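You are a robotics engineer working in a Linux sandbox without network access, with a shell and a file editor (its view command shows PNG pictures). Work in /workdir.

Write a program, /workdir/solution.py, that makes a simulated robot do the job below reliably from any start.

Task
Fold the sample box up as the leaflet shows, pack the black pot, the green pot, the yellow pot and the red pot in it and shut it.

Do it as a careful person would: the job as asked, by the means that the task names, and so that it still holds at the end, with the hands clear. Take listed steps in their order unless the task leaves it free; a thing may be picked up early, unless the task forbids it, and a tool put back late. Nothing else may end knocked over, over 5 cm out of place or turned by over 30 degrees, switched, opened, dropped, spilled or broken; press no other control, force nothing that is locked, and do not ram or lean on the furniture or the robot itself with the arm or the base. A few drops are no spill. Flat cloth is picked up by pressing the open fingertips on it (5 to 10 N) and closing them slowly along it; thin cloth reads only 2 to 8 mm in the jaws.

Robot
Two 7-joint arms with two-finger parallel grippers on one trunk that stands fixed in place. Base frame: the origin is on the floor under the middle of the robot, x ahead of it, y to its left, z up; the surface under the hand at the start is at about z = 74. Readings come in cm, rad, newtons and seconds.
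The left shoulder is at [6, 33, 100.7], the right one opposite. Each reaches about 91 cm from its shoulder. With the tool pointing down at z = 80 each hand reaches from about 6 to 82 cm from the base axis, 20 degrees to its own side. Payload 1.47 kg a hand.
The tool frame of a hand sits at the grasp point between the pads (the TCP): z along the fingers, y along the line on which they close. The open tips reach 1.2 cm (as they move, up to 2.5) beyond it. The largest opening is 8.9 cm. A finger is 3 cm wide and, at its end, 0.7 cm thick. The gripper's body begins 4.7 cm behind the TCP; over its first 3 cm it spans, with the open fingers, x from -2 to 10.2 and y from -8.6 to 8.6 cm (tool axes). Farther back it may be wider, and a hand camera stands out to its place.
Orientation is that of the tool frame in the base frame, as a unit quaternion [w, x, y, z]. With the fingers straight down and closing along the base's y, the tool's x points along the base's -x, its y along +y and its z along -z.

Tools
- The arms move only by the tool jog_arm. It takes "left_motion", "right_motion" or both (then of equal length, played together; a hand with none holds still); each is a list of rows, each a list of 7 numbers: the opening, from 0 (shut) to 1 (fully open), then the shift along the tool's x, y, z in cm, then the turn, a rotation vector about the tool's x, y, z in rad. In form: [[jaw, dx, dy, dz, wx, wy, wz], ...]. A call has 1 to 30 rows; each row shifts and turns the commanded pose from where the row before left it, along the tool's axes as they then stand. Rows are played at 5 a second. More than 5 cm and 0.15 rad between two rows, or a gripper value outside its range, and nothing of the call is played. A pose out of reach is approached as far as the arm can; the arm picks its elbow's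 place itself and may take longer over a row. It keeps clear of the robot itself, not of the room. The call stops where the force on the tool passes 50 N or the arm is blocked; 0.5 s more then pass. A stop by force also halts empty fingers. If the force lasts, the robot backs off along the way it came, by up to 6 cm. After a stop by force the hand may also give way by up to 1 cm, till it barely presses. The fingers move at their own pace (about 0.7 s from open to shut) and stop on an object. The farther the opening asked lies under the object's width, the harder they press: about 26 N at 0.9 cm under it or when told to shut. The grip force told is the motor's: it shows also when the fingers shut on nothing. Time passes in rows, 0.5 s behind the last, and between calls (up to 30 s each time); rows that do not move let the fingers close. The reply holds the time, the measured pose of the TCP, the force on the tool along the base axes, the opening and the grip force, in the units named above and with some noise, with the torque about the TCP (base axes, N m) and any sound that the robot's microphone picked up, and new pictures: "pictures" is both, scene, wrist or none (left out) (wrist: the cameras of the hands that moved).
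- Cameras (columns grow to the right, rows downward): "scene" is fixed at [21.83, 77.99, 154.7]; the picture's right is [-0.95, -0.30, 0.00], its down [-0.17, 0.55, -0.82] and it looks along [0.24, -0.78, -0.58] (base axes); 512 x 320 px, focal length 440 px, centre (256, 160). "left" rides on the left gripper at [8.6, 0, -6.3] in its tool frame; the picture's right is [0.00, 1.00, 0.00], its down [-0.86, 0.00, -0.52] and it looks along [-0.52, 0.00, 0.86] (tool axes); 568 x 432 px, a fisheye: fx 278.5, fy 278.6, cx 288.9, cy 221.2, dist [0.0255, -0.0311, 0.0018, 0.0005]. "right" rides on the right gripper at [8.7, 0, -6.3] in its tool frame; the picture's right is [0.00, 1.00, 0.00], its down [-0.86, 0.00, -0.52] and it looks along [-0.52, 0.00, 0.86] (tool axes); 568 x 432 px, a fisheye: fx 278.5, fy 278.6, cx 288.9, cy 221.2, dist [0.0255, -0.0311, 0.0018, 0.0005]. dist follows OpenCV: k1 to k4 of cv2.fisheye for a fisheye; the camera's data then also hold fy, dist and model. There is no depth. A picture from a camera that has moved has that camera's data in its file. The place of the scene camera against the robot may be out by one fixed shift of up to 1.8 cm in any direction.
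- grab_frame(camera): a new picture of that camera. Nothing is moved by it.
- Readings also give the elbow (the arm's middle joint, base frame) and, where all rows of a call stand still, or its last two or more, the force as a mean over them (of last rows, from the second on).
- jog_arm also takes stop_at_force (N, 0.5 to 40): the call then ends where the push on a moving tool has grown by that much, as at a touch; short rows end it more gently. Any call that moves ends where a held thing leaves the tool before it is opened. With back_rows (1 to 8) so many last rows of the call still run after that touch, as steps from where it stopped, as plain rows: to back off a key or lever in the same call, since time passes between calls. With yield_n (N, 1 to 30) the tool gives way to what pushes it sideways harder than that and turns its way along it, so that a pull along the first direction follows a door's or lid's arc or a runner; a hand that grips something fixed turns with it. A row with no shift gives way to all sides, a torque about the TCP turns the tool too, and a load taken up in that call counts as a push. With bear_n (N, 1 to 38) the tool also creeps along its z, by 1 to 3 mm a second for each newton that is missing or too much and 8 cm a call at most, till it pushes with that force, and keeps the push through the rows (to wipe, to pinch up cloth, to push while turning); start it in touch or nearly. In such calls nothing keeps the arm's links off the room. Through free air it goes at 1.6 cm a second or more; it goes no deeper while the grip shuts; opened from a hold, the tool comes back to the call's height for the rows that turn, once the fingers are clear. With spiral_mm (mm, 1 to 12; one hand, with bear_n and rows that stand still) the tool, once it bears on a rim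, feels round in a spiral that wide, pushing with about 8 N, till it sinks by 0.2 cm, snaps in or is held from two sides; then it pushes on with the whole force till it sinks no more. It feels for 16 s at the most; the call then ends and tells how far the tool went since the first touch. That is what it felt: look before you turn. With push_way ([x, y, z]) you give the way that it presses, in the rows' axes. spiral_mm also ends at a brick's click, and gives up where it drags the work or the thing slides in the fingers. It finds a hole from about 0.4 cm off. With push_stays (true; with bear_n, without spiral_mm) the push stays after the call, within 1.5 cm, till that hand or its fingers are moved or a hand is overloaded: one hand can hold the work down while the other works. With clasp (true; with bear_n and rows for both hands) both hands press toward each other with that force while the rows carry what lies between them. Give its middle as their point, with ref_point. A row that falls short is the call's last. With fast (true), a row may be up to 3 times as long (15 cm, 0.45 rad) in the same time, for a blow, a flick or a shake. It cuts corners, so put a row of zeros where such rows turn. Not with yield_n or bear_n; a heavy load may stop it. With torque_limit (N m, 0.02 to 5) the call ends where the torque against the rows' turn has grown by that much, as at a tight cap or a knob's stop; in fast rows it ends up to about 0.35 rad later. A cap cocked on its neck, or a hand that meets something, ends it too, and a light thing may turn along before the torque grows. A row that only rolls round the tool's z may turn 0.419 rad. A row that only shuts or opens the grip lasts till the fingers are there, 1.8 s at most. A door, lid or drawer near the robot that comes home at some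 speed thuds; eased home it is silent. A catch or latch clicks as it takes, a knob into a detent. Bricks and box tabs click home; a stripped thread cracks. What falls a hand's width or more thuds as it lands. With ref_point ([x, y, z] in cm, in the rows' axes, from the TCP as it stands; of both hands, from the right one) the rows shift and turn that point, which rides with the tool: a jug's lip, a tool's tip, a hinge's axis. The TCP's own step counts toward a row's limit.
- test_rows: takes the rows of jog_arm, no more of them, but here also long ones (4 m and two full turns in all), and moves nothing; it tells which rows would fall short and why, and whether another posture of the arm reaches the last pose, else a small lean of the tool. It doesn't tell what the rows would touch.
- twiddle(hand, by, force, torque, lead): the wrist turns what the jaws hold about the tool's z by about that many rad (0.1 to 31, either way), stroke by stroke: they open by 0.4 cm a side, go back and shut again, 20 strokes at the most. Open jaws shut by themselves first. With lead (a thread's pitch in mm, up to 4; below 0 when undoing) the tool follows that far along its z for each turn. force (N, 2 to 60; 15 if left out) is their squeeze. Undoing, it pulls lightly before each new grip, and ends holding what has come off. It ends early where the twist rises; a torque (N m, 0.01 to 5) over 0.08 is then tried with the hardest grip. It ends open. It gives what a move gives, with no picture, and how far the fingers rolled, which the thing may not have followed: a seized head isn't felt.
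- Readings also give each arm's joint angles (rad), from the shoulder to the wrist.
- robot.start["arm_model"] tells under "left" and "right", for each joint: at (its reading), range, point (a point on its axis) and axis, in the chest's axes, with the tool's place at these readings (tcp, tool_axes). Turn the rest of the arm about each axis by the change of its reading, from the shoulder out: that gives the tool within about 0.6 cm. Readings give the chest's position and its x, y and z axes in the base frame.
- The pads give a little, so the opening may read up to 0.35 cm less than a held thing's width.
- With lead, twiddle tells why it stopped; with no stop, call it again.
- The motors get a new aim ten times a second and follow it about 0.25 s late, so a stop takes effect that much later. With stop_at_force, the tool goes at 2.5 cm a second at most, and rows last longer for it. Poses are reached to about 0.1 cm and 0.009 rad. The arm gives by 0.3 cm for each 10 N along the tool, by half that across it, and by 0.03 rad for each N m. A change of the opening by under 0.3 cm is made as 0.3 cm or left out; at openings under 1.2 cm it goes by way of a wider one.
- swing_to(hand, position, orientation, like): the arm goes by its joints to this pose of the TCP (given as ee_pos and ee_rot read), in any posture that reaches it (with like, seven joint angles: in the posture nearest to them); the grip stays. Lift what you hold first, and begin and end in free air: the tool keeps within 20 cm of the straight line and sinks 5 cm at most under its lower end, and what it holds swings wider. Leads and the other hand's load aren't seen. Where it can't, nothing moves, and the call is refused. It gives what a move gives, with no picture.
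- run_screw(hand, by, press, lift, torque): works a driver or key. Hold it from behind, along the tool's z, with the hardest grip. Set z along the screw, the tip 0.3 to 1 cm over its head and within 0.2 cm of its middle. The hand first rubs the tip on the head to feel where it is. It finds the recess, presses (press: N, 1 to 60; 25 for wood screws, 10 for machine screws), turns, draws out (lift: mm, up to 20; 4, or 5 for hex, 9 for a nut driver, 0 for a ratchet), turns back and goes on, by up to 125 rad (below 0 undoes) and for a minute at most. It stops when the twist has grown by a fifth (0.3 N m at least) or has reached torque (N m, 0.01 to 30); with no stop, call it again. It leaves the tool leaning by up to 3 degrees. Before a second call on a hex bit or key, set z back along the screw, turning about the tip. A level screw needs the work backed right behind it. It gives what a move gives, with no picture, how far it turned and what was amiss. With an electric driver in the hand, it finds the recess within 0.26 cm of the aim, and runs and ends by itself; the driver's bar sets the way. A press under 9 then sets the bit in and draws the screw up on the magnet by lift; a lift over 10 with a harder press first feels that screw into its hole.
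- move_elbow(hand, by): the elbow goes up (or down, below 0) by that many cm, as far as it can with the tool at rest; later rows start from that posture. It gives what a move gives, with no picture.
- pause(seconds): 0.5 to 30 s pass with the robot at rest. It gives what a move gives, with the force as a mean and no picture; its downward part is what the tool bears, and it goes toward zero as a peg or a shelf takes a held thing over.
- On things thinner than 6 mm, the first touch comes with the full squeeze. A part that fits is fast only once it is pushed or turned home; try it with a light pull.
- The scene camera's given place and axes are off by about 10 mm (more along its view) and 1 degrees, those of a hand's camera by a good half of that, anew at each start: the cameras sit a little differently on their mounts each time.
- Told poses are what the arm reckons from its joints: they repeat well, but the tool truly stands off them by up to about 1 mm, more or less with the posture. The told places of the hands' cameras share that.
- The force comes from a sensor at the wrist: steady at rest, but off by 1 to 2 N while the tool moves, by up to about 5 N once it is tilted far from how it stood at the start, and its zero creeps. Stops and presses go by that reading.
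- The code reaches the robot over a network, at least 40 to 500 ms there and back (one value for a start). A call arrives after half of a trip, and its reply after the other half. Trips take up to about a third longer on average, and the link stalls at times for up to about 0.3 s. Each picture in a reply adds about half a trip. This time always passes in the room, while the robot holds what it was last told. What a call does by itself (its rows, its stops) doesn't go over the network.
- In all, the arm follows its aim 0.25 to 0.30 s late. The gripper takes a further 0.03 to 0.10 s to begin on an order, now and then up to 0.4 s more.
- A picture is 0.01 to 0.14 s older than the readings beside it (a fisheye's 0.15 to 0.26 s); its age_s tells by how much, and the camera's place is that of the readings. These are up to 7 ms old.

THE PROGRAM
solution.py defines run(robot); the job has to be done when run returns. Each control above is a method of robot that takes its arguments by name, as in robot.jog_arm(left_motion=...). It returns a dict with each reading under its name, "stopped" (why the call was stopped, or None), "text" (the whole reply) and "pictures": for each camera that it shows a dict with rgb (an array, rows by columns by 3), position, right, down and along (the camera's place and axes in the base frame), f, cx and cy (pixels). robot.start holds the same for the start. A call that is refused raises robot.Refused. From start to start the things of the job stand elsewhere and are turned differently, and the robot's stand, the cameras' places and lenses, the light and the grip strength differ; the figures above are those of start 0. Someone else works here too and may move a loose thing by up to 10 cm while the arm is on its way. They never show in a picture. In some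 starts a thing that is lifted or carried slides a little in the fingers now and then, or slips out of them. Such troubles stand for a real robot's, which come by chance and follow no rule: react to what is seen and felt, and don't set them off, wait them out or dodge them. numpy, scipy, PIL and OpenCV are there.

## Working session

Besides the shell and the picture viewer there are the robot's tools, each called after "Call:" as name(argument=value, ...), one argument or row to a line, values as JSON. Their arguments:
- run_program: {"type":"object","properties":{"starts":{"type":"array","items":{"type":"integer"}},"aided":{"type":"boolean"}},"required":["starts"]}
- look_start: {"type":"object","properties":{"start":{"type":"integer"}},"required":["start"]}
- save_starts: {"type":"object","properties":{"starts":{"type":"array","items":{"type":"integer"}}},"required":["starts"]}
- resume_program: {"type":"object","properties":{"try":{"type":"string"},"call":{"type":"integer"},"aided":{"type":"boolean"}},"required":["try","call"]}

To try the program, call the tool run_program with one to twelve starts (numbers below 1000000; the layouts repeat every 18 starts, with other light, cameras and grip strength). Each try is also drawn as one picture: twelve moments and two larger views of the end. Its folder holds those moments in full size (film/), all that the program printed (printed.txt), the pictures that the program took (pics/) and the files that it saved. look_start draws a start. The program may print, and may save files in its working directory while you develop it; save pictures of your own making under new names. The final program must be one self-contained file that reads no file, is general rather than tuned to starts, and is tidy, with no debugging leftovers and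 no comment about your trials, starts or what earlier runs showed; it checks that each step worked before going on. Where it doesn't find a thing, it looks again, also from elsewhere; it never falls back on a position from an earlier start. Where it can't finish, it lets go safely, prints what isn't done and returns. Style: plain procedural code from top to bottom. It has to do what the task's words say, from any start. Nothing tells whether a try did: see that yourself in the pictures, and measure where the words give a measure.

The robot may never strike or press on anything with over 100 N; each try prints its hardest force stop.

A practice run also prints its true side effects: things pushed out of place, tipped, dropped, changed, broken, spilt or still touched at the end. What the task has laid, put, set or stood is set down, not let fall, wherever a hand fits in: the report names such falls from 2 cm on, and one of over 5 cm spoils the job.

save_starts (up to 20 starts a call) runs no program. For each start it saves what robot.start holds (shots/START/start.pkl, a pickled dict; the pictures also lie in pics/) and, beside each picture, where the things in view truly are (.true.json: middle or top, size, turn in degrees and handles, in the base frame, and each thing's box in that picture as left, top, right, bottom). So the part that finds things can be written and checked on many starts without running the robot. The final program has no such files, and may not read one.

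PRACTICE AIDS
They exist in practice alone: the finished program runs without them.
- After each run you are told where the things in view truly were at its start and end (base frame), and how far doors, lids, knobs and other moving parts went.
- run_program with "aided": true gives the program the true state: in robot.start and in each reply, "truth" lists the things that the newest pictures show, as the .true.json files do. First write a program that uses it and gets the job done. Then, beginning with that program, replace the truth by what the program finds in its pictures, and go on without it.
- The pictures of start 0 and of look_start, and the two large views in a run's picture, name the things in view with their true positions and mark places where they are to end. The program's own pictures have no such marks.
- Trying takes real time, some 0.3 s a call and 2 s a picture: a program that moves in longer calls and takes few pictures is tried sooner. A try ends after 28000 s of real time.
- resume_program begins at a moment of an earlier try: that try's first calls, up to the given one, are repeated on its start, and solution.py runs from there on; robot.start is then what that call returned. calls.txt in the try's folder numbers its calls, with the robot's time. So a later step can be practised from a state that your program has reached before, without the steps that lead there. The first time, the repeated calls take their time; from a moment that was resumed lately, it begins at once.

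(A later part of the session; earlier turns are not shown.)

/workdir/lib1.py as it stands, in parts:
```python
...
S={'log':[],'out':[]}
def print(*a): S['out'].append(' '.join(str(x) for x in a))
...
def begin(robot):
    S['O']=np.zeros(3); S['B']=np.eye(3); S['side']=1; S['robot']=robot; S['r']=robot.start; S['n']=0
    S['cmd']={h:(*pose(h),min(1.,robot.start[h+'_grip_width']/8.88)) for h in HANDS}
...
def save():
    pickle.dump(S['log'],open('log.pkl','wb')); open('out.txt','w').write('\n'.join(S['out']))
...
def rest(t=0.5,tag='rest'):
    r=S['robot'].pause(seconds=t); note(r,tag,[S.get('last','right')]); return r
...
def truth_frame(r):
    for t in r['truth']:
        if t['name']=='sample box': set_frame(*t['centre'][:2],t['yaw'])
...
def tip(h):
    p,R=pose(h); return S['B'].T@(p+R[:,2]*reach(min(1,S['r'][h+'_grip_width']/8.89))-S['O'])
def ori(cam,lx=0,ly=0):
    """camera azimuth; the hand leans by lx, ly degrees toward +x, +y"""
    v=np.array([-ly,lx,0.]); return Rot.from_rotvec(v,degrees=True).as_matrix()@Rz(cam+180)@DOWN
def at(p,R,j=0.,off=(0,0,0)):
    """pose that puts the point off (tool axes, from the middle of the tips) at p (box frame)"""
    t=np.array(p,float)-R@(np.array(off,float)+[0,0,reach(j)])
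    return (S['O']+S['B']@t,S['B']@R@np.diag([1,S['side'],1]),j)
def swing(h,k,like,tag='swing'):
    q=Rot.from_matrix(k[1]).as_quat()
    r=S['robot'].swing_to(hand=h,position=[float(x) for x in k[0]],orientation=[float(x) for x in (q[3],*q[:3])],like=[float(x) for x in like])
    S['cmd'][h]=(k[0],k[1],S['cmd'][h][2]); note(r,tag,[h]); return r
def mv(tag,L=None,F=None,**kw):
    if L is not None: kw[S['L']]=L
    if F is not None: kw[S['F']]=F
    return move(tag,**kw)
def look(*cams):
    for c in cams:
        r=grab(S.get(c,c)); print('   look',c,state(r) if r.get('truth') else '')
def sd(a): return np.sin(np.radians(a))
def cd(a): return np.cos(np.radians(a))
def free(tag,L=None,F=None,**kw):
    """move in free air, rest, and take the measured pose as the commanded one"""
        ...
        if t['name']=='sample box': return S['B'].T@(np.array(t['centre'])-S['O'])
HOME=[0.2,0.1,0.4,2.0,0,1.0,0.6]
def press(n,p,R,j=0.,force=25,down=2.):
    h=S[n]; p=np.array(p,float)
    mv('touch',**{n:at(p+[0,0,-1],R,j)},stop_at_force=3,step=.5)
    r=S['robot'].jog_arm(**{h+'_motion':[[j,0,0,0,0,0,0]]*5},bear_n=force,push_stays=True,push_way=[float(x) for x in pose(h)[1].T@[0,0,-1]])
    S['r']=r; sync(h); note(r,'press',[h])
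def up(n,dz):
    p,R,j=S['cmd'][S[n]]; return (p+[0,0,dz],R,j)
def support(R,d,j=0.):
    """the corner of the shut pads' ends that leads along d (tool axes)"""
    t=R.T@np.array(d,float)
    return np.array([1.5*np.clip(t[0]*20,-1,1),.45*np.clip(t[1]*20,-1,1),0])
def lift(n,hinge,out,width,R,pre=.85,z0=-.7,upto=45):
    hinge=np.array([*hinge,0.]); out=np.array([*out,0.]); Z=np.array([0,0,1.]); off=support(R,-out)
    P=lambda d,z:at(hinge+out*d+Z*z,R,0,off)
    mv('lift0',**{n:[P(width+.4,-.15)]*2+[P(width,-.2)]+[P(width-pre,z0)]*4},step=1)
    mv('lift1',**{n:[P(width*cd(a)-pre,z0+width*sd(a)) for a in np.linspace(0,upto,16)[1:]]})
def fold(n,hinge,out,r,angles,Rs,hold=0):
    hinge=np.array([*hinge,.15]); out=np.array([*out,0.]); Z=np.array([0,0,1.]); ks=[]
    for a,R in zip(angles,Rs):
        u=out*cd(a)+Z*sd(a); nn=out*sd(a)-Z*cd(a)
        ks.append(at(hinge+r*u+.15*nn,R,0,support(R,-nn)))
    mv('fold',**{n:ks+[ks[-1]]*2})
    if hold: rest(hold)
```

```bash
cd /workdir; python3 - <<'E'
import pickle
L=pickle.load(open('runs/014_start6/log.pkl','rb'))
for tag,r,c in L:
    if r.get('stopped') and '50 N' in r['stopped']: print(r['text'])
E
ls runs/014_start6/film runs/014_start6/pics | tr '\n' ' '; sed -n '13p;16p' runs/014_start6/out.txt
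```

```text
clock: 44.6
left_ee_pos: [28.71, -0.48, 76.55]
left_ee_rot: [-0.005, 0.966, 0.257, -0.001]
left_force: [-1.0, 0.8, 2.3]
left_mean force: [-22.58, 6.99, 26.75]
left_moment: [0.0, -0.04, 0.02]
left_grip_width: 0.0
left_gripper_force: 0.1
left_joint angles: [0.38, 0.234, 0.564, 2.475, -0.265, 0.494, 1.689]
left_elbow: [15.29, 26.32, 128.2]
right_ee_pos: [47.4, -0.45, 77.04]
right_ee_rot: [-0.103, 0.955, -0.254, -0.112]
right_force: [-0.4, -0.5, 4.3]
right_mean force: [-6.16, -5.51, 23.16]
right_moment: [-0.03, 0.11, 0.03]
right_grip_width: 0.0
right_gripper_force: 22.8
right_joint angles: [0.243, 0.518, 0.351, 2.018, 0.222, 0.651, 0.894]
right_elbow: [23.81, -26.7, 123.71]
left joints allow a turn about the tool's z of: [5.411, -1.571]
chest position: [0.01, -0.02, 100.72]
chest axes: [[1.0, 0.0, 0.0], [0.0, 1.0, 0.0001], [0.0, -0.0001, 1.0]]
stops so far: 1, the hardest at 50 N
stopped in row 6 (left hand): the force on the tool passed its limit at 50 N (the readings are from after the stop); the commanded pose is now the measured one
runs/014_start6/film: 00_0s.png 01_14s.png 02_20s.png 03_31s.png 04_35s.png 05_41s.png 06_49s.png 07_60s.png 08_63s.png 09_78s.png 10_84s.png 11_91s.png  runs/014_start6/pics: 000_left.json 000_left.png 000_right.json 000_right.png 000_scene.json 000_scene.png 011_scene.json 011_scene.png 015_scene.json 015_scene.png 018_scene.json 018_scene.png 027_scene.json 027_scene.png 031_scene.json 031_scene.png 034_scene.json 034_scene.png 043_left.json 043_left.png 045_left.json 045_left.png 049_left.json 049_left.png 052_left.json 052_left.png 11 t=34.9 off | l tip=[-3.6, -0.01, 8.26] e=[-0.12, 0.04, -1.11] 0.3 F=[-0.2, -0.1, -0.2] w=0.0 q=[0.3, 0.0, 0.4, 2.5, 0.2, 0.3, 1.1] | r tip=[11.28, -0.45, 10.22] e=[-0.03, -0.0, -0.01] 0.4 F=[0.1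, -0.6, 0.2] w=0.0 q=[0.2, 0.4, 0.4, 1.9, 0.1, 0.7, 0.4]
13 t=39.7 over | l tip=[-15.11, -0.36, 0.48] e=[-0.04, 0.0, -1.02] 0.2 F=[-0.3, 0.3, 0.3] w=0.0 q=[0.4, 0.2, 0.6, 2.5, -0.2, 0.5, 1.7] | r tip=[3.49, 0.05, 1.44] e=[-0.01, 0.06, -0.06] 0.2 F=[0.5, -0.3, 0.3] w=0.0 q=[0.2, 0.5, 0.4, 2.0, 0.2, 0.7, 0.9]
```

View /workdir/runs/014_start6/film.png

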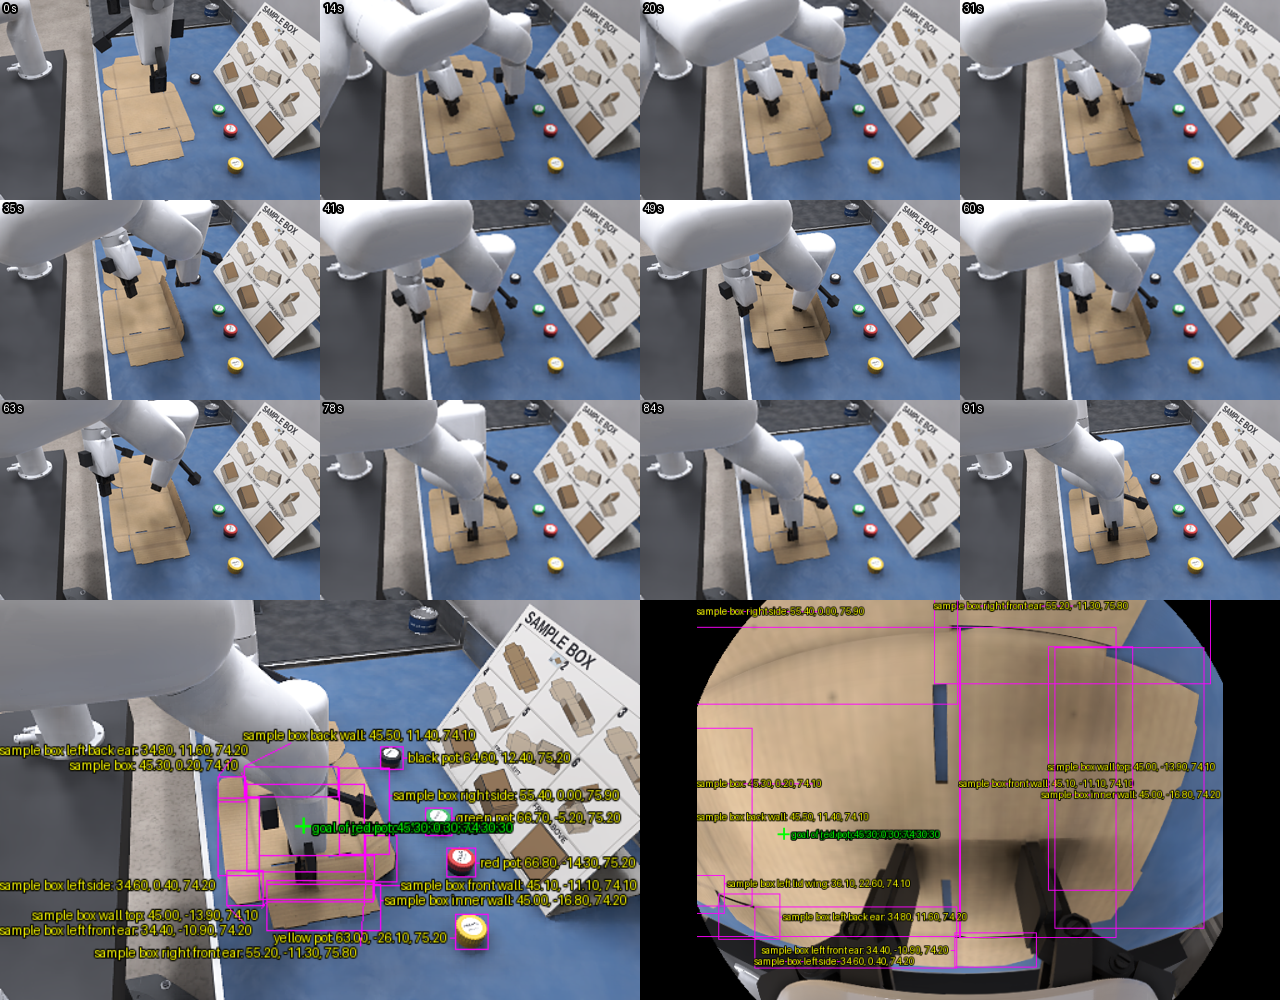

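```bash
cd /workdir; cat > kin.py <<'E'
import numpy as np
from scipy.spatial.transform import Rotation as Rot
def fk(m,q):
    R=np.eye(3); t=np.array([0,0,100.7]); P=[];A=[]
    for p,a,q0,qi in zip(np.array(m['point']),np.array(m['axis']),m['at'],q):
        P.append(R@p+t); A.append(R@a)
        D=Rot.from_rotvec(a/np.linalg.norm(a)*(qi-q0)).as_matrix()
        t=t+R@(p-D@p); R=R@D
    return R@np.array(m['tcp'])+t, R@np.array(m['tool_axes']).T, np.array(P), np.array(A)
def jac(m,q):
    p,R,P,A=fk(m,q); return np.vstack([np.cross(A,p-P).T,A.T])
E
python3 - <<'E'
import pickle,glob,numpy as np
from kin import *
from scipy.optimize import nnls
np.set_printoptions(precision=3,suppress=True,linewidth=200)
M=pickle.load(open('shots/6/start.pkl','rb'))['arm_model']
rows=[]
for f in sorted(glob.glob('runs/0*/log.pkl'))[3:]:
    L=pickle.load(open(f,'rb'))
    for tag,r,c in L:
        if tag=='grab' or r.get('stopped'): continue
        for h in ('left','right'):
            F=np.array(r[h+'_force']); 
            if np.linalg.norm(F)<4: continue
            p=np.array(r[h+'_ee_pos']); q=r[h+'_ee_rot']; R=Rot.from_quat([*q[1:],q[0]]).as_matrix()
            e=p-c[h][0]; w=Rot.from_matrix(R@c[h][1].T).as_rotvec()
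            if np.linalg.norm(e)<.12 or np.linalg.norm(F)>20: continue
            J=jac(M[h],r[h+'_joint angles']); W=np.r_[F,100*np.array(r[h+'_moment'])]
            rows.append((f[5:8],tag,h,J,W,e,w,np.linalg.norm(fk(M[h],r[h+'_joint angles'])[0]-p)))
print(len(rows))
A=np.vstack([(J*(J.T@W))*np.array([1,1,1,20,20,20])[:,None] for _,_,_,J,W,e,w,_ in rows]); b=np.concatenate([np.r_[e,20*w] for *_,e,w,_ in rows])
c,_=nnls(A,b); print('rad/Nm',c*100)
for n,tag,h,J,W,e,w,d in rows[::2]:
    x=J@(c*(J.T@W)); print(n,tag,h[0],W[:3],e,x[:3].round(2),np.degrees(w).round(1),np.degrees(x[3:]).round(1),round(d,2))
E
```

```text
62
rad/Nm [0.    0.    0.003 0.001 0.001 0.004 0.02 ]
007 back l [-2.6  1.9 12.2] [ 0.05 -0.11 -0.01] [ 0.1  -0.1   0.11] [ 0.  -0.2 -0.1] [-0.1 -0.1  0. ] 0.07
007 sweep l [-2.6  1.9 12.4] [ 0.05 -0.11 -0.01] [ 0.11 -0.11  0.11] [ 0.  -0.2 -0.1] [-0.1 -0.1  0. ] 0.06
007 back l [-2.4  1.6 11.9] [ 0.05 -0.11 -0.01] [ 0.11 -0.11  0.11] [ 0.  -0.2 -0.1] [-0.1 -0.2  0. ] 0.05
008 pre0.2 r [ 4.1 -0.3  0.2] [ 0.18 -0.03  0.07] [ 0.26 -0.12  0.1 ] [-0.  -0.3 -0.2] [ 0.  -0.3 -0.2] 0.08
008 arc2 r [ 5.2 -0.3 -0.1] [ 0.247 -0.09   0.066] [ 0.33 -0.15  0.12] [-0.  -0.3 -0.3] [ 0.  -0.4 -0.2] 0.11
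008 arc10 r [ 5.3 -1.  -0.1] [ 0.276 -0.12  -0.008] [ 0.35 -0.22  0.11] [-0.1 -0.3 -0.3] [-0.  -0.4 -0.2] 0.07
008 arc30 l [-3.9  3.3 18.8] [-0.03 -0.26  0.  ] [ 0.13 -0.21  0.18] [-0.3  0.  -0.8] [-0.1 -0.3 -0.4] 0.11
008 arc40 l [-4.1  2.7 19. ] [-0.04 -0.28  0.  ] [ 0.12 -0.24  0.19] [-0.2 -0.  -0.7] [-0.2 -0.3 -0.4] 0.13
009 pre0.2 r [4.6 1.1 0.3] [ 0.17 -0.02  0.02] [0.27 0.   0.15] [-0.1 -0.6 -0.1] [ 0.2 -0.4 -0.1] 0.07
009 arc5 r [ 5.6 -0.2 -0.9] [ 0.269 -0.08  -0.046] [ 0.34 -0.16  0.12] [-0.2 -0.6 -0.2] [ 0.  -0.4 -0.2] 0.1
009 sweep l [-3.2  5.2 19. ] [ 0.   -0.22 -0.02] [ 0.21 -0.17  0.21] [-0.2 -0.2 -0.1] [-0.2 -0.3  0.1] 0.03
010 pre r [ 1.1 -1.   5.4] [ 0.29 -0.08  0.17] [ 0.2  -0.01  0.15] [ 0.1 -0.3 -0.1] [ 0.1 -0.3 -0. ] 0.06
010 pre r [ 4.1 -0.2  4.9] [ 0.31 -0.07  0.15] [ 0.37 -0.01  0.24] [ 0.1 -0.3 -0.1] [ 0.2 -0.5 -0.1] 0.07
011 pre r [6.6 1.5 0.7] [0.37  0.01  0.214] [ 0.41 -0.01  0.22] [ 0.1 -0.7 -0.3] [ 0.2 -0.6 -0.2] 0.1
011 pre r [10.   1.5  0.5] [0.62  0.    0.354] [ 0.62 -0.09  0.3 ] [ 0.1 -1.  -0.3] [ 0.3 -0.9 -0.3] 0.07
011 pre r [15.6  3.   1.9] [ 1.04  -0.09   0.604] [ 0.97 -0.07  0.51] [ 0.3 -1.5 -0.5] [ 0.5 -1.4 -0.4] 0.12
011 sweep r [6.5 0.4 3.8] [ 0.5   -0.11   0.414] [ 0.48 -0.04  0.27] [ 0.1 -0.7 -0.3] [ 0.3 -0.6 -0.2] 0.08
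011 sweep r [ 3.6 -0.7  2.3] [ 0.29  -0.16   0.184] [ 0.29 -0.09  0.13] [-0.1 -0.3 -0.3] [ 0.1 -0.3 -0.2] 0.1
011 sweep r [ 5.8 -0.9  1.4] [ 0.29  -0.07   0.074] [ 0.42 -0.17  0.14] [-0.1 -0.5 -0.2] [ 0.1 -0.4 -0.3] 0.04
011 sweep r [ 8.  -0.5  3.9] [ 0.69  -0.08   0.374] [ 0.61 -0.11  0.27] [ 0.2 -0.8 -0.2] [ 0.3 -0.7 -0.4] 0.05
012 pre r [5.9 0.  5.2] [ 0.57  -0.12   0.524] [ 0.49 -0.03  0.29] [ 0.2 -0.5 -0.3] [ 0.2 -0.7 -0.2] 0.1
012 arc r [10.6  1.2  4.3] [ 0.794 -0.16   0.609] [ 0.74 -0.06  0.41] [ 0.3 -0.9 -0.3] [ 0.4 -1.  -0.4] 0.06
012 fold105 r [4.6 0.2 0.7] [ 0.137 -0.07   0.038] [ 0.3  -0.07  0.13] [-0.  -0.1 -0.2] [ 0.1 -0.4 -0.2] 0.08
012 fold105 r [4.2 0.7 0.8] [ 0.257 -0.05   0.018] [ 0.28 -0.01  0.14] [ 0.1 -0.1 -0.2] [ 0.2 -0.4 -0.2] 0.06
012 fold125 r [4.3 0.1 1.7] [ 0.402 -0.07   0.089] [ 0.31 -0.05  0.14] [ 0.1 -0.2 -0.2] [ 0.1 -0.4 -0.2] 0.07
012 rest r [ 3.5 -0.6  2.2] [ 0.402 -0.08   0.079] [ 0.28 -0.07  0.12] [ 0.1 -0.1 -0.2] [ 0.1 -0.3 -0.2] 0.05
012 fold155 r [ 4.  -2.9 11.6] [ 0.729 -0.04   0.647] [ 0.56 -0.07  0.32] [ 0.2 -0.3 -0.2] [ 0.2 -0.6 -0.3] 0.04
014 lift1 r [12.5  0.5  5.6] [ 0.954 -0.11   0.759] [ 0.9  -0.13  0.48] [ 0.3 -1.5 -0.5] [ 0.4 -1.2 -0.4] 0.07
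014 rest r [ 2.5 -1.9  3.4] [ 0.185 -0.082  0.111] [ 0.28 -0.11  0.1 ] [-0.3 -0.2 -0.3] [ 0.  -0.3 -0.2] 0.05
014 lift1 r [ 4.4 -0.5  7.1] [ 0.48 -0.03  0.42] [0.48 0.05 0.25] [ 0.1 -0.7 -0.2] [ 0.2 -0.7 -0.2] 0.04
014 rest r [ 1.1 -0.9  3.9] [ 0.13 -0.09  0.06] [0.17 0.01 0.09] [0. 0. 0.] [ 0.1 -0.2 -0.1] 0.04
```

```bash
cd /workdir; python3 - <<'E'
import pickle,glob,numpy as np
from kin import *
from scipy.optimize import nnls
np.set_printoptions(precision=2,suppress=True,linewidth=200)
M=pickle.load(open('shots/6/start.pkl','rb'))['arm_model']
rows=[]
for f in sorted(glob.glob('runs/0*/log.pkl'))[3:]:
    L=pickle.load(open(f,'rb'))
    for tag,r,c in L:
        if tag=='grab' or r.get('stopped') or (f[5:8]=='014' and r['clock']>35): continue
        for h in ('right',):
            F=np.array(r[h+'_force']); 
            if np.linalg.norm(F)<4: continue
            p=np.array(r[h+'_ee_pos']); q=r[h+'_ee_rot']; R=Rot.from_quat([*q[1:],q[0]]).as_matrix()
            e=p-c[h][0]; w=Rot.from_matrix(R@c[h][1].T).as_rotvec()
            if np.linalg.norm(e)<.12: continue
            J=jac(M[h],r[h+'_joint angles']); W=np.r_[F,100*np.array(r[h+'_moment'])]
            rows.append((f[5:8],tag,h,J,W,e,w))
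print(len(rows))
wt=np.array([1,1,1,10,10,10])
A=np.vstack([np.c_[(J*(J.T@W)),np.r_[0,0,W[2],0,0,0],np.r_[W[:2],0,0,0,0]]*wt[:,None] for _,_,_,J,W,e,w in rows]); b=np.concatenate([np.r_[e,w]*wt for *_,e,w in rows])
c,res=nnls(A,b); print('mrad/Nm',c*1e5,res/np.sqrt(len(b)))
c,res=nnls(A[:,:7],b); print('mrad/Nm',c*1e5,res/np.sqrt(len(b)))
for n,tag,h,J,W,e,w in rows[::3]:
    x=J@(c*(J.T@W)); print(n,tag,h[0],W,e,x[:3].round(2),np.degrees(w).round(1),np.degrees(x[3:]).round(1))
print((J*c)@J.T[:,:3]*100)
E
```

```text
50
mrad/Nm [   1.75    0.      0.65    1.74    3.72    2.08    9.04 3187.82  141.87] 0.07143508477786534
mrad/Nm [1.31 1.36 1.32 0.59 2.27 4.02 6.81] 0.07896739865876742
008 pre0.2 r [ 4.1 -0.3  0.2 -1.  -4.   1. ] [ 0.18 -0.03  0.07] [ 0.25 -0.12  0.14] [-0.  -0.3 -0.2] [ 0.1 -0.3 -0.2]
008 arc5 r [ 5.4 -1.2 -0.4 -2.  -7.   2. ] [ 0.23 -0.12 -0.01] [ 0.33 -0.24  0.13] [-0.1 -0.3 -0.3] [ 0.  -0.4 -0.2]
008 arc30 r [  9.3  -1.9  -1.   -5.  -16.    3. ] [ 0.52 -0.27  0.06] [ 0.54 -0.4   0.19] [-0.1 -0.8 -0.5] [ 0.1 -0.6 -0.4]
009 arc5 r [  5.6  -0.2  -0.9   3.  -12.    1. ] [ 0.27 -0.08 -0.05] [ 0.31 -0.16  0.13] [-0.2 -0.6 -0.2] [ 0.1 -0.4 -0.2]
010 pre r [ 3.2 -0.4  3.9  3.   3.   1. ] [ 0.26 -0.09  0.02] [ 0.32 -0.04  0.33] [-0.  -0.2 -0.1] [ 0.2 -0.5 -0.1]
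011 pre r [  6.6   1.5   0.7   2.  -13.   -2. ] [0.37 0.01 0.21] [ 0.39 -0.03  0.29] [ 0.1 -0.7 -0.3] [ 0.3 -0.6 -0.2]
011 pre r [ 12.8   2.8   0.5   9.  -29.   -4. ] [ 0.85 -0.04  0.39] [ 0.73 -0.07  0.53] [ 0.3 -1.3 -0.3] [ 0.5 -1.1 -0.3]
011 sweep r [ 6.5  0.4  3.8  1.  -2.  -1. ] [ 0.5  -0.11  0.41] [ 0.47 -0.06  0.41] [ 0.1 -0.7 -0.3] [ 0.3 -0.7 -0.2]
011 sweep r [ 6.4  0.6  0.8  8.  -6.  -1. ] [ 0.29 -0.04  0.09] [ 0.39 -0.08  0.24] [ 0.1 -0.5 -0.2] [ 0.2 -0.5 -0.2]
011 sweep r [ 8.  -0.5  3.9  4.  -9.   0. ] [ 0.69 -0.08  0.37] [ 0.58 -0.12  0.41] [ 0.2 -0.8 -0.2] [ 0.4 -0.8 -0.3]
012 pre r [8.3 0.4 5.6 2.  1.  0. ] [ 0.71 -0.09  0.6 ] [ 0.65 -0.07  0.62] [ 0.3 -0.7 -0.3] [ 0.4 -1.  -0.3]
012 fold105 r [ 4.6  0.2  0.7  4.  -1.   0. ] [ 0.14 -0.07  0.04] [ 0.28 -0.08  0.17] [-0.  -0.1 -0.2] [ 0.2 -0.4 -0.2]
012 rest r [ 4.   0.   1.1  7.  -4.   0. ] [ 0.26 -0.08  0.02] [ 0.27 -0.07  0.17] [ 0.1 -0.1 -0.2] [ 0.2 -0.4 -0.2]
012 rest r [ 3.5 -0.6  2.2  4.   2.   1. ] [ 0.4  -0.08  0.08] [ 0.27 -0.08  0.2 ] [ 0.1 -0.1 -0.2] [ 0.2 -0.4 -0.2]
012 fold170 r [ 3.  -4.5 19.6 -1.  18.   7. ] [0.97 0.02 1.16] [0.77 0.01 0.97] [ 0.3 -0.5 -0.2] [ 0.6 -1.2 -0.3]
012 rest r [-0.7 -4.  19.8 -3.  27.   6. ] [0.75 0.05 1.04] [0.54 0.13 0.87] [ 0.2 -0.  -0.1] [ 0.5 -1.  -0.1]
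014 fold r [ 2.6 -2.1  4.2 -4.   7.   5. ] [ 0.21 -0.09  0.15] [ 0.32 -0.13  0.23] [-0.3 -0.3 -0.3] [ 0.1 -0.4 -0.2]
[[ 6.32 -2.6   2.88]
 [-2.6   6.41  1.77]
 [ 2.88  1.77  4.93]
 [ 0.04  0.06  0.05]
 [-0.13 -0.03 -0.12]
 [-0.1   0.1  -0.  ]]
```

```bash
cd /workdir; python3 - <<'E'
s=open('lib1.py').read()
s=s[:s.index('HOME=[')]
s+='''HOME=[0.2,0.1,0.4,2.0,0,1.0,0.6]
GIVE=np.array([1.3,1.3,1.3,.8,2.3,3.5,6.8])*1e-5
Z=np.array([0,0,1.])
def give(n,F):
    """how far the fingertips yield to a force F on them (box frame)"""
    h=S[n]; m=S['model'][h]; R=np.eye(3); t=np.array(S['r']['chest position'],float); P=[]; A=[]
    for p,a,q0,q in zip(np.array(m['point']),np.array(m['axis']),m['at'],S['r'][h+'_joint angles']):
        P.append(R@p+t); A.append(R@a); D=Rot.from_rotvec(a*(q-q0)).as_matrix(); t=t+R@(p-D@p); R=R@D
    J=np.cross(A,S['O']+S['B']@tip(h)-np.array(P))@S['B']
    return J.T@(GIVE*(J@np.array(F,float)))
def force(n): return S['B'].T@np.array(S['r'][S[n]+'_force'])
def up(n,dz):
    p,R,j=S['cmd'][S[n]]; return (p+[0,0,dz],R,j)
def support(R,d,j=0.):
    """the corner of the shut pads' ends that leads along d (tool axes)"""
    t=R.T@np.array(d,float)
    return np.array([1.5*np.clip(t[0]*20,-1,1),.45*np.clip(t[1]*20,-1,1),0])
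def on(p,R,j=0.):
    return at(p,R,j,support(R,-Z))
def press(n,p,R,j=0.,f=25):
    p=np.array(p,float)
    mv('press',**{n:[on(p+[0,0,.1],R,j)]+[on(p-give(n,Z*f),R,j)]*3},step=.5)
def lift(n,hinge,out,width,R,f=11,upto=45):
    hinge=np.array([*hinge,0.]); out=np.array([*out,0.]); off=support(R,-out); d=-give(n,out*f)-.1*Z
    P=lambda w,z,d=0:at(hinge+out*w+Z*z+d,R,0,off)
    mv('lift0',**{n:[P(width+.4,.05)]*2+[P(width,.0)]+[P(width,0,d)]*4},step=.5)
    mv('lift1',**{n:[P(width*cd(a),width*sd(a),d) for a in np.linspace(0,upto,16)[1:]]})
def fold(n,hinge,out,r,angles,Rs,hold=0):
    hinge=np.array([*hinge,.15]); out=np.array([*out,0.]); ks=[]
    for a,R in zip(angles,Rs):
        u=out*cd(a)+Z*sd(a); nn=out*sd(a)-Z*cd(a)
        ks.append(at(hinge+r*u+.15*nn,R,0,support(R,-nn)))
    mv('fold',**{n:ks+[ks[-1]]*2})
    if hold: rest(hold)
def side(s,W,H):
    w=1 if W=='L' else -1
    Rw=ori(30*w if s<0 else 0); Rh=ori(-30*w,-10*s,-15*w); out=np.array([s,0.]); off=support(Rw,[-s,0,0])
    a=at([s*13.55,0,9],Rw,0,off); b=at([s*13.55,0,1.5],Rw,0,off)
    free('over',**{W:[a,b],H:[on([-3.5*s,0,9],Rh),on([-3.5*s,0,1.5],Rh)]})
    press(H,[-3.5*s,0,0.3],Rh)
    lift(W,(8.15*s,0),out,5.,Rw)
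    A=np.arange(48,145,6); Rs=[ori(30*w*(s<0),0,w*min(15,(a-48)*.4)) for a in A]
    fold(W,(8.15*s,0),out,3.6,A,Rs,hold=6); look('scene')
    fold(W,(8.15*s,0),out,3.6,[120,100,80,65],[Rs[-1]]*4)
    mv('off',**{W:up(W,7),H:up(H,9)}); look('scene')
def ear(n,s,e,R,amax=157,z=1.3,r=3.6):
    hinge=np.array([s*8.3,e*8.32,z]); ks=[]
    for a in [-12,0,*np.linspace(0,amax,17)[1:]]:
        u=np.array([-s*sd(a),e*cd(a),0]); nn=np.array([s*cd(a),e*sd(a),0]); t=R.T@nn
        ks.append(hinge+r*u+nn*(.15+1.5*abs(t[0])+.6*abs(t[1])))
    ks[0]=ks[0]+[s*.5,0,0]
    free('ear0',**{n:[at(ks[0]+[0,0,6],R),at(ks[0],R)]})
    mv('ear',**{n:[at(k,R) for k in ks[1:]+[ks[-1]]*3]}); look(n)
    mv('ear2',**{n:[at(k,R) for k in (ks[-3],ks[-5],ks[-7],ks[-9],ks[-10],ks[-10]+[0,0,6.5])]}); look(n)
'''
s=s.replace("S['robot']=robot;","S['robot']=robot; S['model']=robot.start.get('arm_model') or pickle.load(open('/workdir/shots/6/start.pkl','rb'))['arm_model'];")
open('lib1.py','w').write(s)
E
cat lib1.py > solution.py; cat >> solution.py <<'E'
def run(robot):
  try:
    begin(robot); truth_frame(robot.start); L,F=S['L'],S['F']
    swing(L,at([0,18,20],ori(0),0),HOME); swing(F,at([0,-18,20],ori(0),0),HOME)
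    side(1,'F','L')
    mv('sw',L=at([0,14,12],ori(30,0,15)),F=at([0,-14,12],ori(-30,0,-15)))
    side(-1,'L','F')
    R=ori(0)
    mv('sw',L=at([0,14,12],ori(30,0,15)),F=at([0,-14,12],ori(-30,0,-15)))
    free('over',F=[at([0,-9,8],R,.55),at([0,-9,1.5],R,.55)]); press('F',[0,-9,.3],R,.55)
    for s in (1,-1): ear('L',s,1,ori(0,0,10))
  finally: save()
E
cat > pr.sh <<'E'
#!/bin/bash
# pr.sh run [from] [to]
d=$(ls -d runs/$(printf %03d $1)_* | head -1)
sed -n "${2:-1},${3:-\$}p" $d/out.txt | sed -E 's/ q=\[[^]]*\]//g; s/, /,/g; s/## stops so far[^#]*//; s/ w=0.0//g; s/ t=[0-9.]*//' | grep -E "${G:-.}" | cut -c1-${W:-230}
E
```

```text
(no output)
```

Call:
run_program(
  starts=[6],
  aided=true,
)

```text
start 6: the program ran to its end; ended at 90 s after 36 calls; force stops 0; side effects: sb box is still touched; sb box front is still touched; picture: runs/015_start6/film.png
truly, at the start (base frame, cm): sample box middle [43.3, 0.1, 74.1], turned 0.0 degrees; black pot middle [64.6, 12.4, 75.2], turned 44.0 degrees; sample box inside top [43.3, 0.3, 74.3], turned 0.0 degrees; green pot middle [66.7, -5.2, 75.2], turned 45.0 degrees; yellow pot middle [63.0, -26.1, 75.2], turned 1.0 degrees; red pot middle [66.8, -14.3, 75.2], turned 59.0 degrees; sample box inner wall middle [43.3, -16.9, 74.1], turned to -0.0 degrees (shut 90.0, open 0.0); sample box wall top middle [43.3, -14.0, 74.1], turned to -0.0 degrees (shut 90.0, open 0.0); sample box front wall middle [43.3, -11.1, 74.1], turned to -0.0 degrees (shut 90.0, open 0.0); sample box left front ear middle [32.6, -11.1, 74.1], turned to -0.0 degrees (shut 90.0, open 0.0); sample box right front ear middle [54.0, -11.2, 74.1], turned to -0.0 degrees (shut 90.0, open 0.0); sample box left back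 ear middle [32.6, 11.3, 74.1], turned to 0.0 degrees (shut 90.0, open 0.0); sample box back wall middle [43.3, 11.3, 74.1], turned to -0.0 degrees (shut 90.0, open 0.0); sample box left lid wing middle [33.7, 22.4, 74.1], turned to 0.0 degrees (shut 90.0, open 0.0); sample box lid middle [43.4, 22.0, 74.1], turned to 0.0 degrees (shut 90.0, open 0.0); sample box left side middle [32.6, 0.1, 74.1], turned to -0.0 degrees (shut 90.0, open 0.0)
truly, at the end (base frame, cm): sample box middle [43.4, 0.1, 74.1], turned 0.0 degrees; black pot middle [64.6, 12.4, 75.2], turned 44.0 degrees; sample box inside top [43.4, 0.3, 74.3], turned 0.0 degrees; green pot middle [66.7, -5.2, 75.2], turned 45.0 degrees; yellow pot middle [63.0, -26.1, 75.2], turned 1.0 degrees; red pot middle [66.8, -14.3, 75.2], turned 59.0 degrees; sample box front wall middle [43.4, -11.1, 74.1], turned to -0.0 degrees (shut 90.0, open 0.0); sample box wall top middle [43.4, -14.0, 74.1], turned to 0.0 degrees (shut 90.0, open 0.0); sample box inner wall middle [43.4, -16.9, 74.2], turned to -0.0 degrees (shut 90.0, open 0.0); sample box left front ear middle [32.8, -11.1, 74.8], turned to 0.1 degrees (shut 90.0, open 0.0); sample box left back ear middle [32.8, 11.3, 74.7], turned to -0.8 degrees (shut 90.0, open 0.0); sample box back wall middle [43.4, 11.3, 74.2], turned to 0.2 degrees (shut 90.0, open 0.0); sample box right front ear middle [54.1, -11.2, 74.2], turned to 0.1 degrees (shut 90.0, open 0.0); sample box left side middle [32.8, 0.1, 74.8], turned to 13.8 degrees (shut 90.0, open 0.0); sample box right side middle [54.1, 0.1, 74.2], turned to 0.1 degrees (shut 90.0, open 0.0); sample box left lid wing middle [33.8, 22.4, 74.2], turned to 0.2 degrees (shut 90.0, open 0.0)
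truly, parts that move: sample box inner wall turns from 90 (shut) to 0 (open) degrees: -0 at the start, -0 to -0 on the way, -0 at the end; sample box wall top turns from 90 (shut) to 0 (open) degrees: -0 at the start, -0 to -0 on the way, 0 at the end; sample box front wall turns from 90 (shut) to 0 (open) degrees: -0 at the start, -0 to 0.2 on the way, -0 at the end; sample box left front ear turns from 90 (shut) to 0 (open) degrees: -0 at the start, -0 to 0.1 on the way, 0.1 at the end; sample box right front ear turns from 90 (shut) to 0 (open) degrees: -0 at the start, -0 to 0.2 on the way, 0.1 at the end; sample box left back ear turns from 90 (shut) to 0 (open) degrees: 0 at the start, -0.8 to 0.1 on the way, -0.8 at the end; sample box back wall turns from 90 (shut) to 0 (open) degrees: -0 at the start, -0 to 0.2 on the way, 0.2 at the end; sample box left lid wing turns from 90 (shut) to 0 (open) degrees: 0 at the start, 0 to 0.2 on the way, 0.2 at the end
```

```bash
cd /workdir; G='press|lift|look|rest|ear |STOP' ./pr.sh 15
```

```text
4 press | l tip=[-2.86,-0.0,0.42] e=[0.69,-0.5,1.05] 1.6 F=[5.6,-2.6,14.1]
5 lift0 | r tip=[14.61,-0.01,0.01] e=[0.64,-0.3,0.48] 0.7 F=[7.4,-2.0,4.0]
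6 lift1 | r tip=[12.47,0.32,3.13] e=[-0.0,0.03,0.07] 0.1 F=[0.3,0.0,0.4]
8 rest | r tip=[6.83,0.4,2.51] e=[-0.01,-0.04,0.0] 0.3 F=[0.6,-0.1,0.4]
   look scene  box=[-0.3,0.1,0.1],0.0,0
   look scene  box=[-0.3,0.1,0.1],0.0,0
13 press | r tip=[2.42,0.99,0.66] e=[0.57,0.37,0.89] 1.3 F=[4.5,2.8,12.4]
14 lift0 | l tip=[-14.95,-0.38,0.09] e=[-0.8,-0.01,-0.02] 1.1 F=[-13.1,0.1,3.4]
15 lift1 | l tip=[-13.37,-0.31,3.65] e=[-0.7,0.05,0.01] 0.9 F=[-12.6,1.7,6.0]
17 rest | l tip=[-6.85,-0.35,2.52] e=[-0.0,-0.02,0.05] 0.4 F=[-0.4,0.2,0.0]
   look scene sL=18 box=[0.1,0.0,0.1],0.0,0
   look scene sL=18 box=[0.1,0.0,0.1],0.0,0
22 press | r tip=[-0.08,-9.09,0.26] e=[0.6,0.28,0.72] 0.8 F=[5.4,1.9,11.2] w=4.99
24 ear | l tip=[5.29,5.72,1.32] e=[0.02,0.02,0.02] 0.2 F=[-0.1,0.2,0.0]
   look L sL=18 box=[0.1,0.0,0.1],0.0,0
   look L sL=18 box=[0.1,0.0,0.1],0.0,0
27 ear | l tip=[-5.26,5.71,1.36] e=[0.01,0.01,0.06] 0.2 F=[0.0,0.6,0.1]
   look L sL=14 eLB=-1 box=[0.1,0.0,0.1],0.0,0
   look L sL=14 eLB=-1 box=[0.1,0.0,0.1],0.0,0
```

```bash
cd /workdir; cat lib1.py > solution.py; cat >> solution.py <<'E'
def run(robot):
  try:
    begin(robot); truth_frame(robot.start); L,F=S['L'],S['F']
    swing(L,at([0,24,20],ori(0),0),HOME); swing(F,at([0,-24,20],ori(0),0),HOME)
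    for pl,pf,cl,cf in (((-8,40),(-8,-30),0,0),((17,24),(14,-21),0,0),((0,12),(0,-14),30,-30)):
        Rl,Rf=ori(cl),ori(cf)
        free('over',L=[at([*pl,6],Rl),at([*pl,1],Rl)],F=[at([*pf,6],Rf),at([*pf,1],Rf)])
        for d in ((0,0,0),(0,0,-.4),(-.3,0,-.8),(-.9,0,-1.2),(-.5,.5,-1.2),(-.5,-.5,-1.2),(-.1,0,-.9),(-.3,0,-.5),(0,0,.6)):
            z=.3*(cl>0)
            mv('id',L=[at(np.array([*pl,z])+d,Rl)]*4,F=[at(np.array([*pf,z])+d,Rf)]*4)
        mv('up',L=up('L',6),F=up('F',6))
  finally: save()
E
```

```text
(no output)
```

Call:
run_program(
  starts=[6],
  aided=true,
)

```text
start 6: the program ran to its end; ended at 61 s after 35 calls; force stops 0; side effects: none; picture: runs/016_start6/film.png
truly, at the start (base frame, cm): sample box middle [43.3, 0.1, 74.1], turned 0.0 degrees; black pot middle [64.6, 12.4, 75.2], turned 44.0 degrees; sample box inside top [43.3, 0.3, 74.3], turned 0.0 degrees; green pot middle [66.7, -5.2, 75.2], turned 45.0 degrees; yellow pot middle [63.0, -26.1, 75.2], turned 1.0 degrees; red pot middle [66.8, -14.3, 75.2], turned 59.0 degrees; sample box inner wall middle [43.3, -16.9, 74.1], turned to -0.0 degrees (shut 90.0, open 0.0); sample box wall top middle [43.3, -14.0, 74.1], turned to -0.0 degrees (shut 90.0, open 0.0); sample box front wall middle [43.3, -11.1, 74.1], turned to -0.0 degrees (shut 90.0, open 0.0); sample box left front ear middle [32.6, -11.1, 74.1], turned to -0.0 degrees (shut 90.0, open 0.0); sample box right front ear middle [54.0, -11.2, 74.1], turned to -0.0 degrees (shut 90.0, open 0.0); sample box left back ear middle [32.6, 11.3, 74.1], turned to 0.0 degrees (shut 90.0, open 0.0); sample box back wall middle [43.3, 11.3, 74.1], turned to -0.0 degrees (shut 90.0, open 0.0);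 sample box left lid wing middle [33.7, 22.4, 74.1], turned to 0.0 degrees (shut 90.0, open 0.0); sample box lid middle [43.4, 22.0, 74.1], turned to 0.0 degrees (shut 90.0, open 0.0); sample box left side middle [32.6, 0.1, 74.1], turned to -0.0 degrees (shut 90.0, open 0.0)
truly, at the end (base frame, cm): sample box middle [43.3, 0.1, 74.2], turned 0.0 degrees; black pot middle [64.6, 12.4, 75.2], turned 44.0 degrees; sample box inside top [43.3, 0.3, 74.3], turned 0.0 degrees; green pot middle [66.7, -5.2, 75.2], turned 45.0 degrees; yellow pot middle [63.0, -26.1, 75.2], turned 1.0 degrees; red pot middle [66.8, -14.3, 75.2], turned 59.0 degrees; sample box back wall middle [43.4, 11.3, 74.2], turned to 0.0 degrees (shut 90.0, open 0.0); sample box wall top middle [43.3, -14.0, 74.2], turned to 0.3 degrees (shut 90.0, open 0.0); sample box front wall middle [43.3, -11.1, 74.2], turned to -0.1 degrees (shut 90.0, open 0.0); sample box inner wall middle [43.3, -16.9, 74.2], turned to 0.0 degrees (shut 90.0, open 0.0); sample box lid middle [43.4, 22.0, 74.1], turned to 0.0 degrees (shut 90.0, open 0.0); sample box left back ear middle [32.7, 11.3, 74.2], turned to 0.0 degrees (shut 90.0, open 0.0); sample box right back ear middle [54.0, 11.2, 74.2], turned to 0.0 degrees (shut 90.0, open 0.0); sample box right front ear middle [54.0, -11.2, 74.2], turned to -0.0 degrees (shut 90.0, open 0.0); sample box left front ear middle [32.6, -11.1, 74.2], turned to -0.0 degrees (shut 90.0, open 0.0); sample box left lid wing middle [33.7, 22.4, 74.2], turned to 0.0 degrees (shut 90.0, open 0.0)
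truly, parts that move: sample box inner wall turns from 90 (shut) to 0 (open) degrees: -0 at the start, -0 to -0 on the way, 0 at the end; sample box wall top turns from 90 (shut) to 0 (open) degrees: -0 at the start, -0 to 0.6 on the way, 0.3 at the end; sample box front wall turns from 90 (shut) to 0 (open) degrees: -0 at the start, -0.1 to -0 on the way, -0.1 at the end; sample box left front ear turns from 90 (shut) to 0 (open) degrees: -0 at the start, -0 to -0 on the way, -0 at the end; sample box right front ear turns from 90 (shut) to 0 (open) degrees: -0 at the start, -0 to -0 on the way, -0 at the end; sample box left back ear turns from 90 (shut) to 0 (open) degrees: 0 at the start, 0 to 0 on the way, 0 at the end; sample box back wall turns from 90 (shut) to 0 (open) degrees: -0 at the start, -0 to -0 on the way, 0 at the end; sample box left lid wing turns from 90 (shut) to 0 (open) degrees: 0 at the start, 0 to 0 on the way, 0 at the end
```

```bash
cd /workdir; python3 - <<'E'
import pickle,glob,numpy as np
from kin import *
from scipy.optimize import nnls
np.set_printoptions(precision=2,suppress=True,linewidth=200)
M=pickle.load(open('shots/6/start.pkl','rb'))['arm_model']
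rows=[]
for f in sorted(glob.glob('runs/016*/log.pkl')):
    L=pickle.load(open(f,'rb'))
    for tag,r,c in L:
        if tag!='id' or r.get('stopped'): continue
        for h in ('left','right'):
            F=np.array(r[h+'_force']); 
            p=np.array(r[h+'_ee_pos']); q=r[h+'_ee_rot']; R=Rot.from_quat([*q[1:],q[0]]).as_matrix()
            e=p-c[h][0]; w=Rot.from_matrix(R@c[h][1].T).as_rotvec()
            J=jac(M[h],r[h+'_joint angles']); W=np.r_[F,100*np.array(r[h+'_moment'])]
            rows.append((p[2]-76.46,tag,h,J,W,e,w))
print(len(rows))
wt=np.array([1,1,1,10,10,10])
A=np.vstack([np.c_[(J*(J.T@W)),np.r_[0,0,W[2],0,0,0],np.r_[W[:2],0,0,0,0]]*wt[:,None] for _,_,_,J,W,e,w in rows]); b=np.concatenate([np.r_[e,w]*wt for *_,e,w in rows])
c,res=nnls(A,b); print('mrad/Nm',c*1e5,res/np.sqrt(len(b)))
c,res=nnls(A[:,:7],b); print('mrad/Nm',c*1e5,res/np.sqrt(len(b)))
for n,tag,h,J,W,e,w in rows[1::2]:
    x=J@(c*(J.T@W)); print(round(n,2),h[0],W[:3],e,x[:3].round(2),np.degrees(w).round(1),np.degrees(x[3:]).round(1))
E
```

```text
54
mrad/Nm [   0.      1.12    1.74    1.06    3.99    1.69    8.53 2813.04 2260.69] 0.04264464941724247
mrad/Nm [ 1.38  2.83  1.6   0.    0.33  3.95 48.46] 0.1285014104533021
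0.01 r [0.  0.1 0.3] [ 0.01 -0.03  0.02] [0.01 0.   0.01] [-0.1  0.2  0.1] [ 0.  -0.   0.1]
-0.02 r [-3.3  0.1 10.4] [ 0.03 -0.03  0.39] [0.14 0.01 0.18] [0.  0.1 0.1] [ 0.  -0.3  0. ]
-0.02 r [-2.3  0.  19.8] [ 0.32 -0.03  0.79] [0.41 0.02 0.44] [-0.  -0.1  0.1] [ 0. -1.  0.]
-0.01 r [ 4.6 -2.1 25.1] [ 0.9  -0.03  1.2 ] [ 0.83 -0.03  0.77] [-0.  -0.6  0. ] [ 0.1 -1.9  0. ]
-0.03 r [ -2.2 -15.   29.8] [ 0.52 -0.51  1.18] [ 0.66 -0.32  0.68] [-0.6 -0.1 -0.2] [ 0.1 -1.5 -0.2]
-0.03 r [-3.  10.3 28.4] [0.52 0.46 1.18] [0.6  0.25 0.65] [ 0.3 -0.2  0.3] [ 0.  -1.5  0.3]
-0.03 r [-7.4 -1.5 24.9] [ 0.13 -0.02  0.88] [ 0.35 -0.01  0.44] [-0.1  0.   0.2] [ 0.  -0.8  0.1]
-0.02 r [ 0.8 -0.2 11.6] [ 0.32 -0.03  0.49] [0.33 0.01 0.32] [-0.  -0.1  0.2] [ 0.  -0.8  0.2]
0.59 r [0.1 0.2 0.5] [-0.06  0.04  0.  ] [0.01 0.   0.01] [-0.1  0.2  0.1] [ 0. -0.  0.]
0.05 r [0.1 0.  0.7] [0.01 0.02 0.06] [0.03 0.01 0.06] [0. 0. 0.] [ 0.  -0.1  0. ]
-0.04 r [-3.2 -1.   7.6] [0.01 0.02 0.37] [0.18 0.01 0.45] [0.  0.  0.1] [ 0.  -0.4  0.1]
-0.03 r [ 0.1 -0.7 10.9] [0.29 0.02 0.78] [0.44 0.03 0.83] [ 0.1 -0.3  0. ] [ 0.1 -1.   0. ]
-0.02 r [ 5.8 -0.7 14.2] [0.86 0.01 1.19] [0.85 0.   1.37] [ 0.1 -1.1  0. ] [ 0.3 -1.9 -0. ]
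-0.04 r [-1.1 -8.  19.7] [ 0.49 -0.47  1.17] [ 0.8  -0.53  1.39] [-0.3 -0.3 -0.2] [ 0.  -1.6 -0.3]
-0.03 r [ 1.2  3.6 15.4] [0.48 0.51 1.18] [0.63 0.44 1.28] [ 0.3 -0.7  0.2] [ 0.4 -1.7  0.2]
-0.04 r [-4.1 -1.8 14.5] [0.1  0.03 0.87] [0.4  0.01 0.91] [-0.  -0.1  0.1] [ 0.1 -0.9  0.1]
-0.03 r [ 2.7 -0.3  5.4] [0.29 0.02 0.48] [ 0.32 -0.01  0.52] [ 0.1 -0.3  0.1] [ 0.1 -0.7  0. ]
0.63 r [ 0.3 -0.1  0.4] [0.01 0.07 0.04] [ 0.02 -0.01  0.03] [0. 0. 0.] [ 0. -0. -0.]
0.34 r [ 0.4 -0.2  0.4] [-0.03  0.02  0.05] [ 0.02 -0.01  0.02] [-0.  -0.1 -0. ] [ 0. -0.  0.]
0.26 r [-2.8 -1.9  9.3] [0.   0.03 0.37] [0.17 0.03 0.33] [-0.  -0.1 -0. ] [ 0.1 -0.4  0. ]
0.26 r [-0.5 -3.  14. ] [0.28 0.02 0.77] [0.44 0.02 0.63] [ 0.1 -0.5 -0. ] [ 0.3 -0.9 -0. ]
0.25 r [ 4.6 -5.2 18.7] [0.85 0.02 1.16] [ 0.84 -0.06  1.02] [ 0.2 -1.  -0.2] [ 0.5 -1.6 -0.2]
0.24 r [ -0.5 -11.6  23. ] [ 0.48 -0.34  1.15] [ 0.78 -0.34  0.96] [-0.3 -0.6 -0.4] [ 0.3 -1.3 -0.6]
0.25 r [-1.4  4.4 19.2] [0.48 0.62 1.16] [0.53 0.5  0.98] [ 0.7 -0.9  0.1] [ 0.6 -1.5  0.1]
0.25 r [-4.4 -1.3 17.1] [0.1  0.14 0.86] [0.36 0.19 0.69] [ 0.1 -0.4  0.1] [ 0.3 -0.9  0.1]
0.26 r [0.7 0.7 7.5] [0.3  0.14 0.47] [0.26 0.13 0.41] [ 0.2 -0.4 -0. ] [ 0.3 -0.7  0.1]
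0.92 r [ 0.2 -0.1  0.9] [-0.01  0.06  0.03] [0.03 0.   0.05] [-0.  -0.1 -0. ] [ 0.  -0.1 -0. ]
```

```bash
cd /workdir; python3 - <<'E'
s=open('lib1.py').read()
s=s.replace("GIVE=np.array([1.3,1.3,1.3,.8,2.3,3.5,6.8])*1e-5","GIVE=np.array([.4,1.1,1.3,1.1,3,1.7,8])*1e-5")
s=s.replace("return J.T@(GIVE*(J@np.array(F,float)))","return J.T@(GIVE*(J@np.array(F,float)))+.025*np.array(F,float)")
a=s.index("def lift("); b=s.index("def fold(")
s=s[:a]+'''def lift(n,hinge,out,width,R,f=11,upto=60,drop=1.4):
    hinge=np.array([*hinge,0.]); out=np.array([*out,0.]); off=support(R,-out); d=-give(n,out*f)-.1*Z
    P=lambda w,z,d=0:at(hinge+out*w+Z*z+d,R,0,off)
    mv('lift0',**{n:[P(width+.4,.05)]*2+[P(width,.0)]+[P(width,0,d)]*4},step=.5)
    arc=[P(width*cd(a),width*sd(a),-give(n,f*(out*cd(a*.5)+Z*sd(a*.5)))-.1*Z) for a in np.linspace(0,upto,16)[1:]]
    mv('lift1',**{n:arc+arc[-1:]}); look('scene')
    mv('lift2',**{n:[P(width*.8,width*sd(upto)-.5),P(width+.4,width*sd(upto)-.5),P(width+.4,.7),P(width+.4,.7)]},step=1.5); look('scene')
    mv('lift3',**{n:[P(width*cd(a),max(.7,width*sd(a)-drop),-give(n,5*out)) for a in np.linspace(22,80,11)]})
'''+s[b:]
s=s.replace("A=np.arange(48,145,6); Rs=[ori(30*w*(s<0),0,w*min(15,(a-48)*.4)) for a in A]","A=np.arange(90,145,6); Rs=[ori(30*w*(s<0),0,w*min(15,(a-84)*.6)) for a in A]")
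open('lib1.py','w').write(s)
E
cat lib1.py > solution.py; cat >> solution.py <<'E'
def run(robot):
  try:
    begin(robot); truth_frame(robot.start); L,F=S['L'],S['F']
    swing(L,at([0,18,20],ori(0),0),HOME); swing(F,at([0,-18,20],ori(0),0),HOME)
    side(1,'F','L')
    mv('sw',L=at([0,14,12],ori(30,0,15)),F=at([0,-14,12],ori(-30,0,-15)))
    side(-1,'L','F')
    R=ori(0)
    mv('sw',L=at([0,14,12],ori(30,0,15)),F=at([0,-14,12],ori(-30,0,-15)))
    free('over',F=[at([0,-9,8],R,.55),at([0,-9,1.5],R,.55)]); press('F',[0,-9,.3],R,.55)
    for s in (1,-1): ear('L',s,1,ori(0,0,10))
  finally: save()
E
```

```text
(no output)
```

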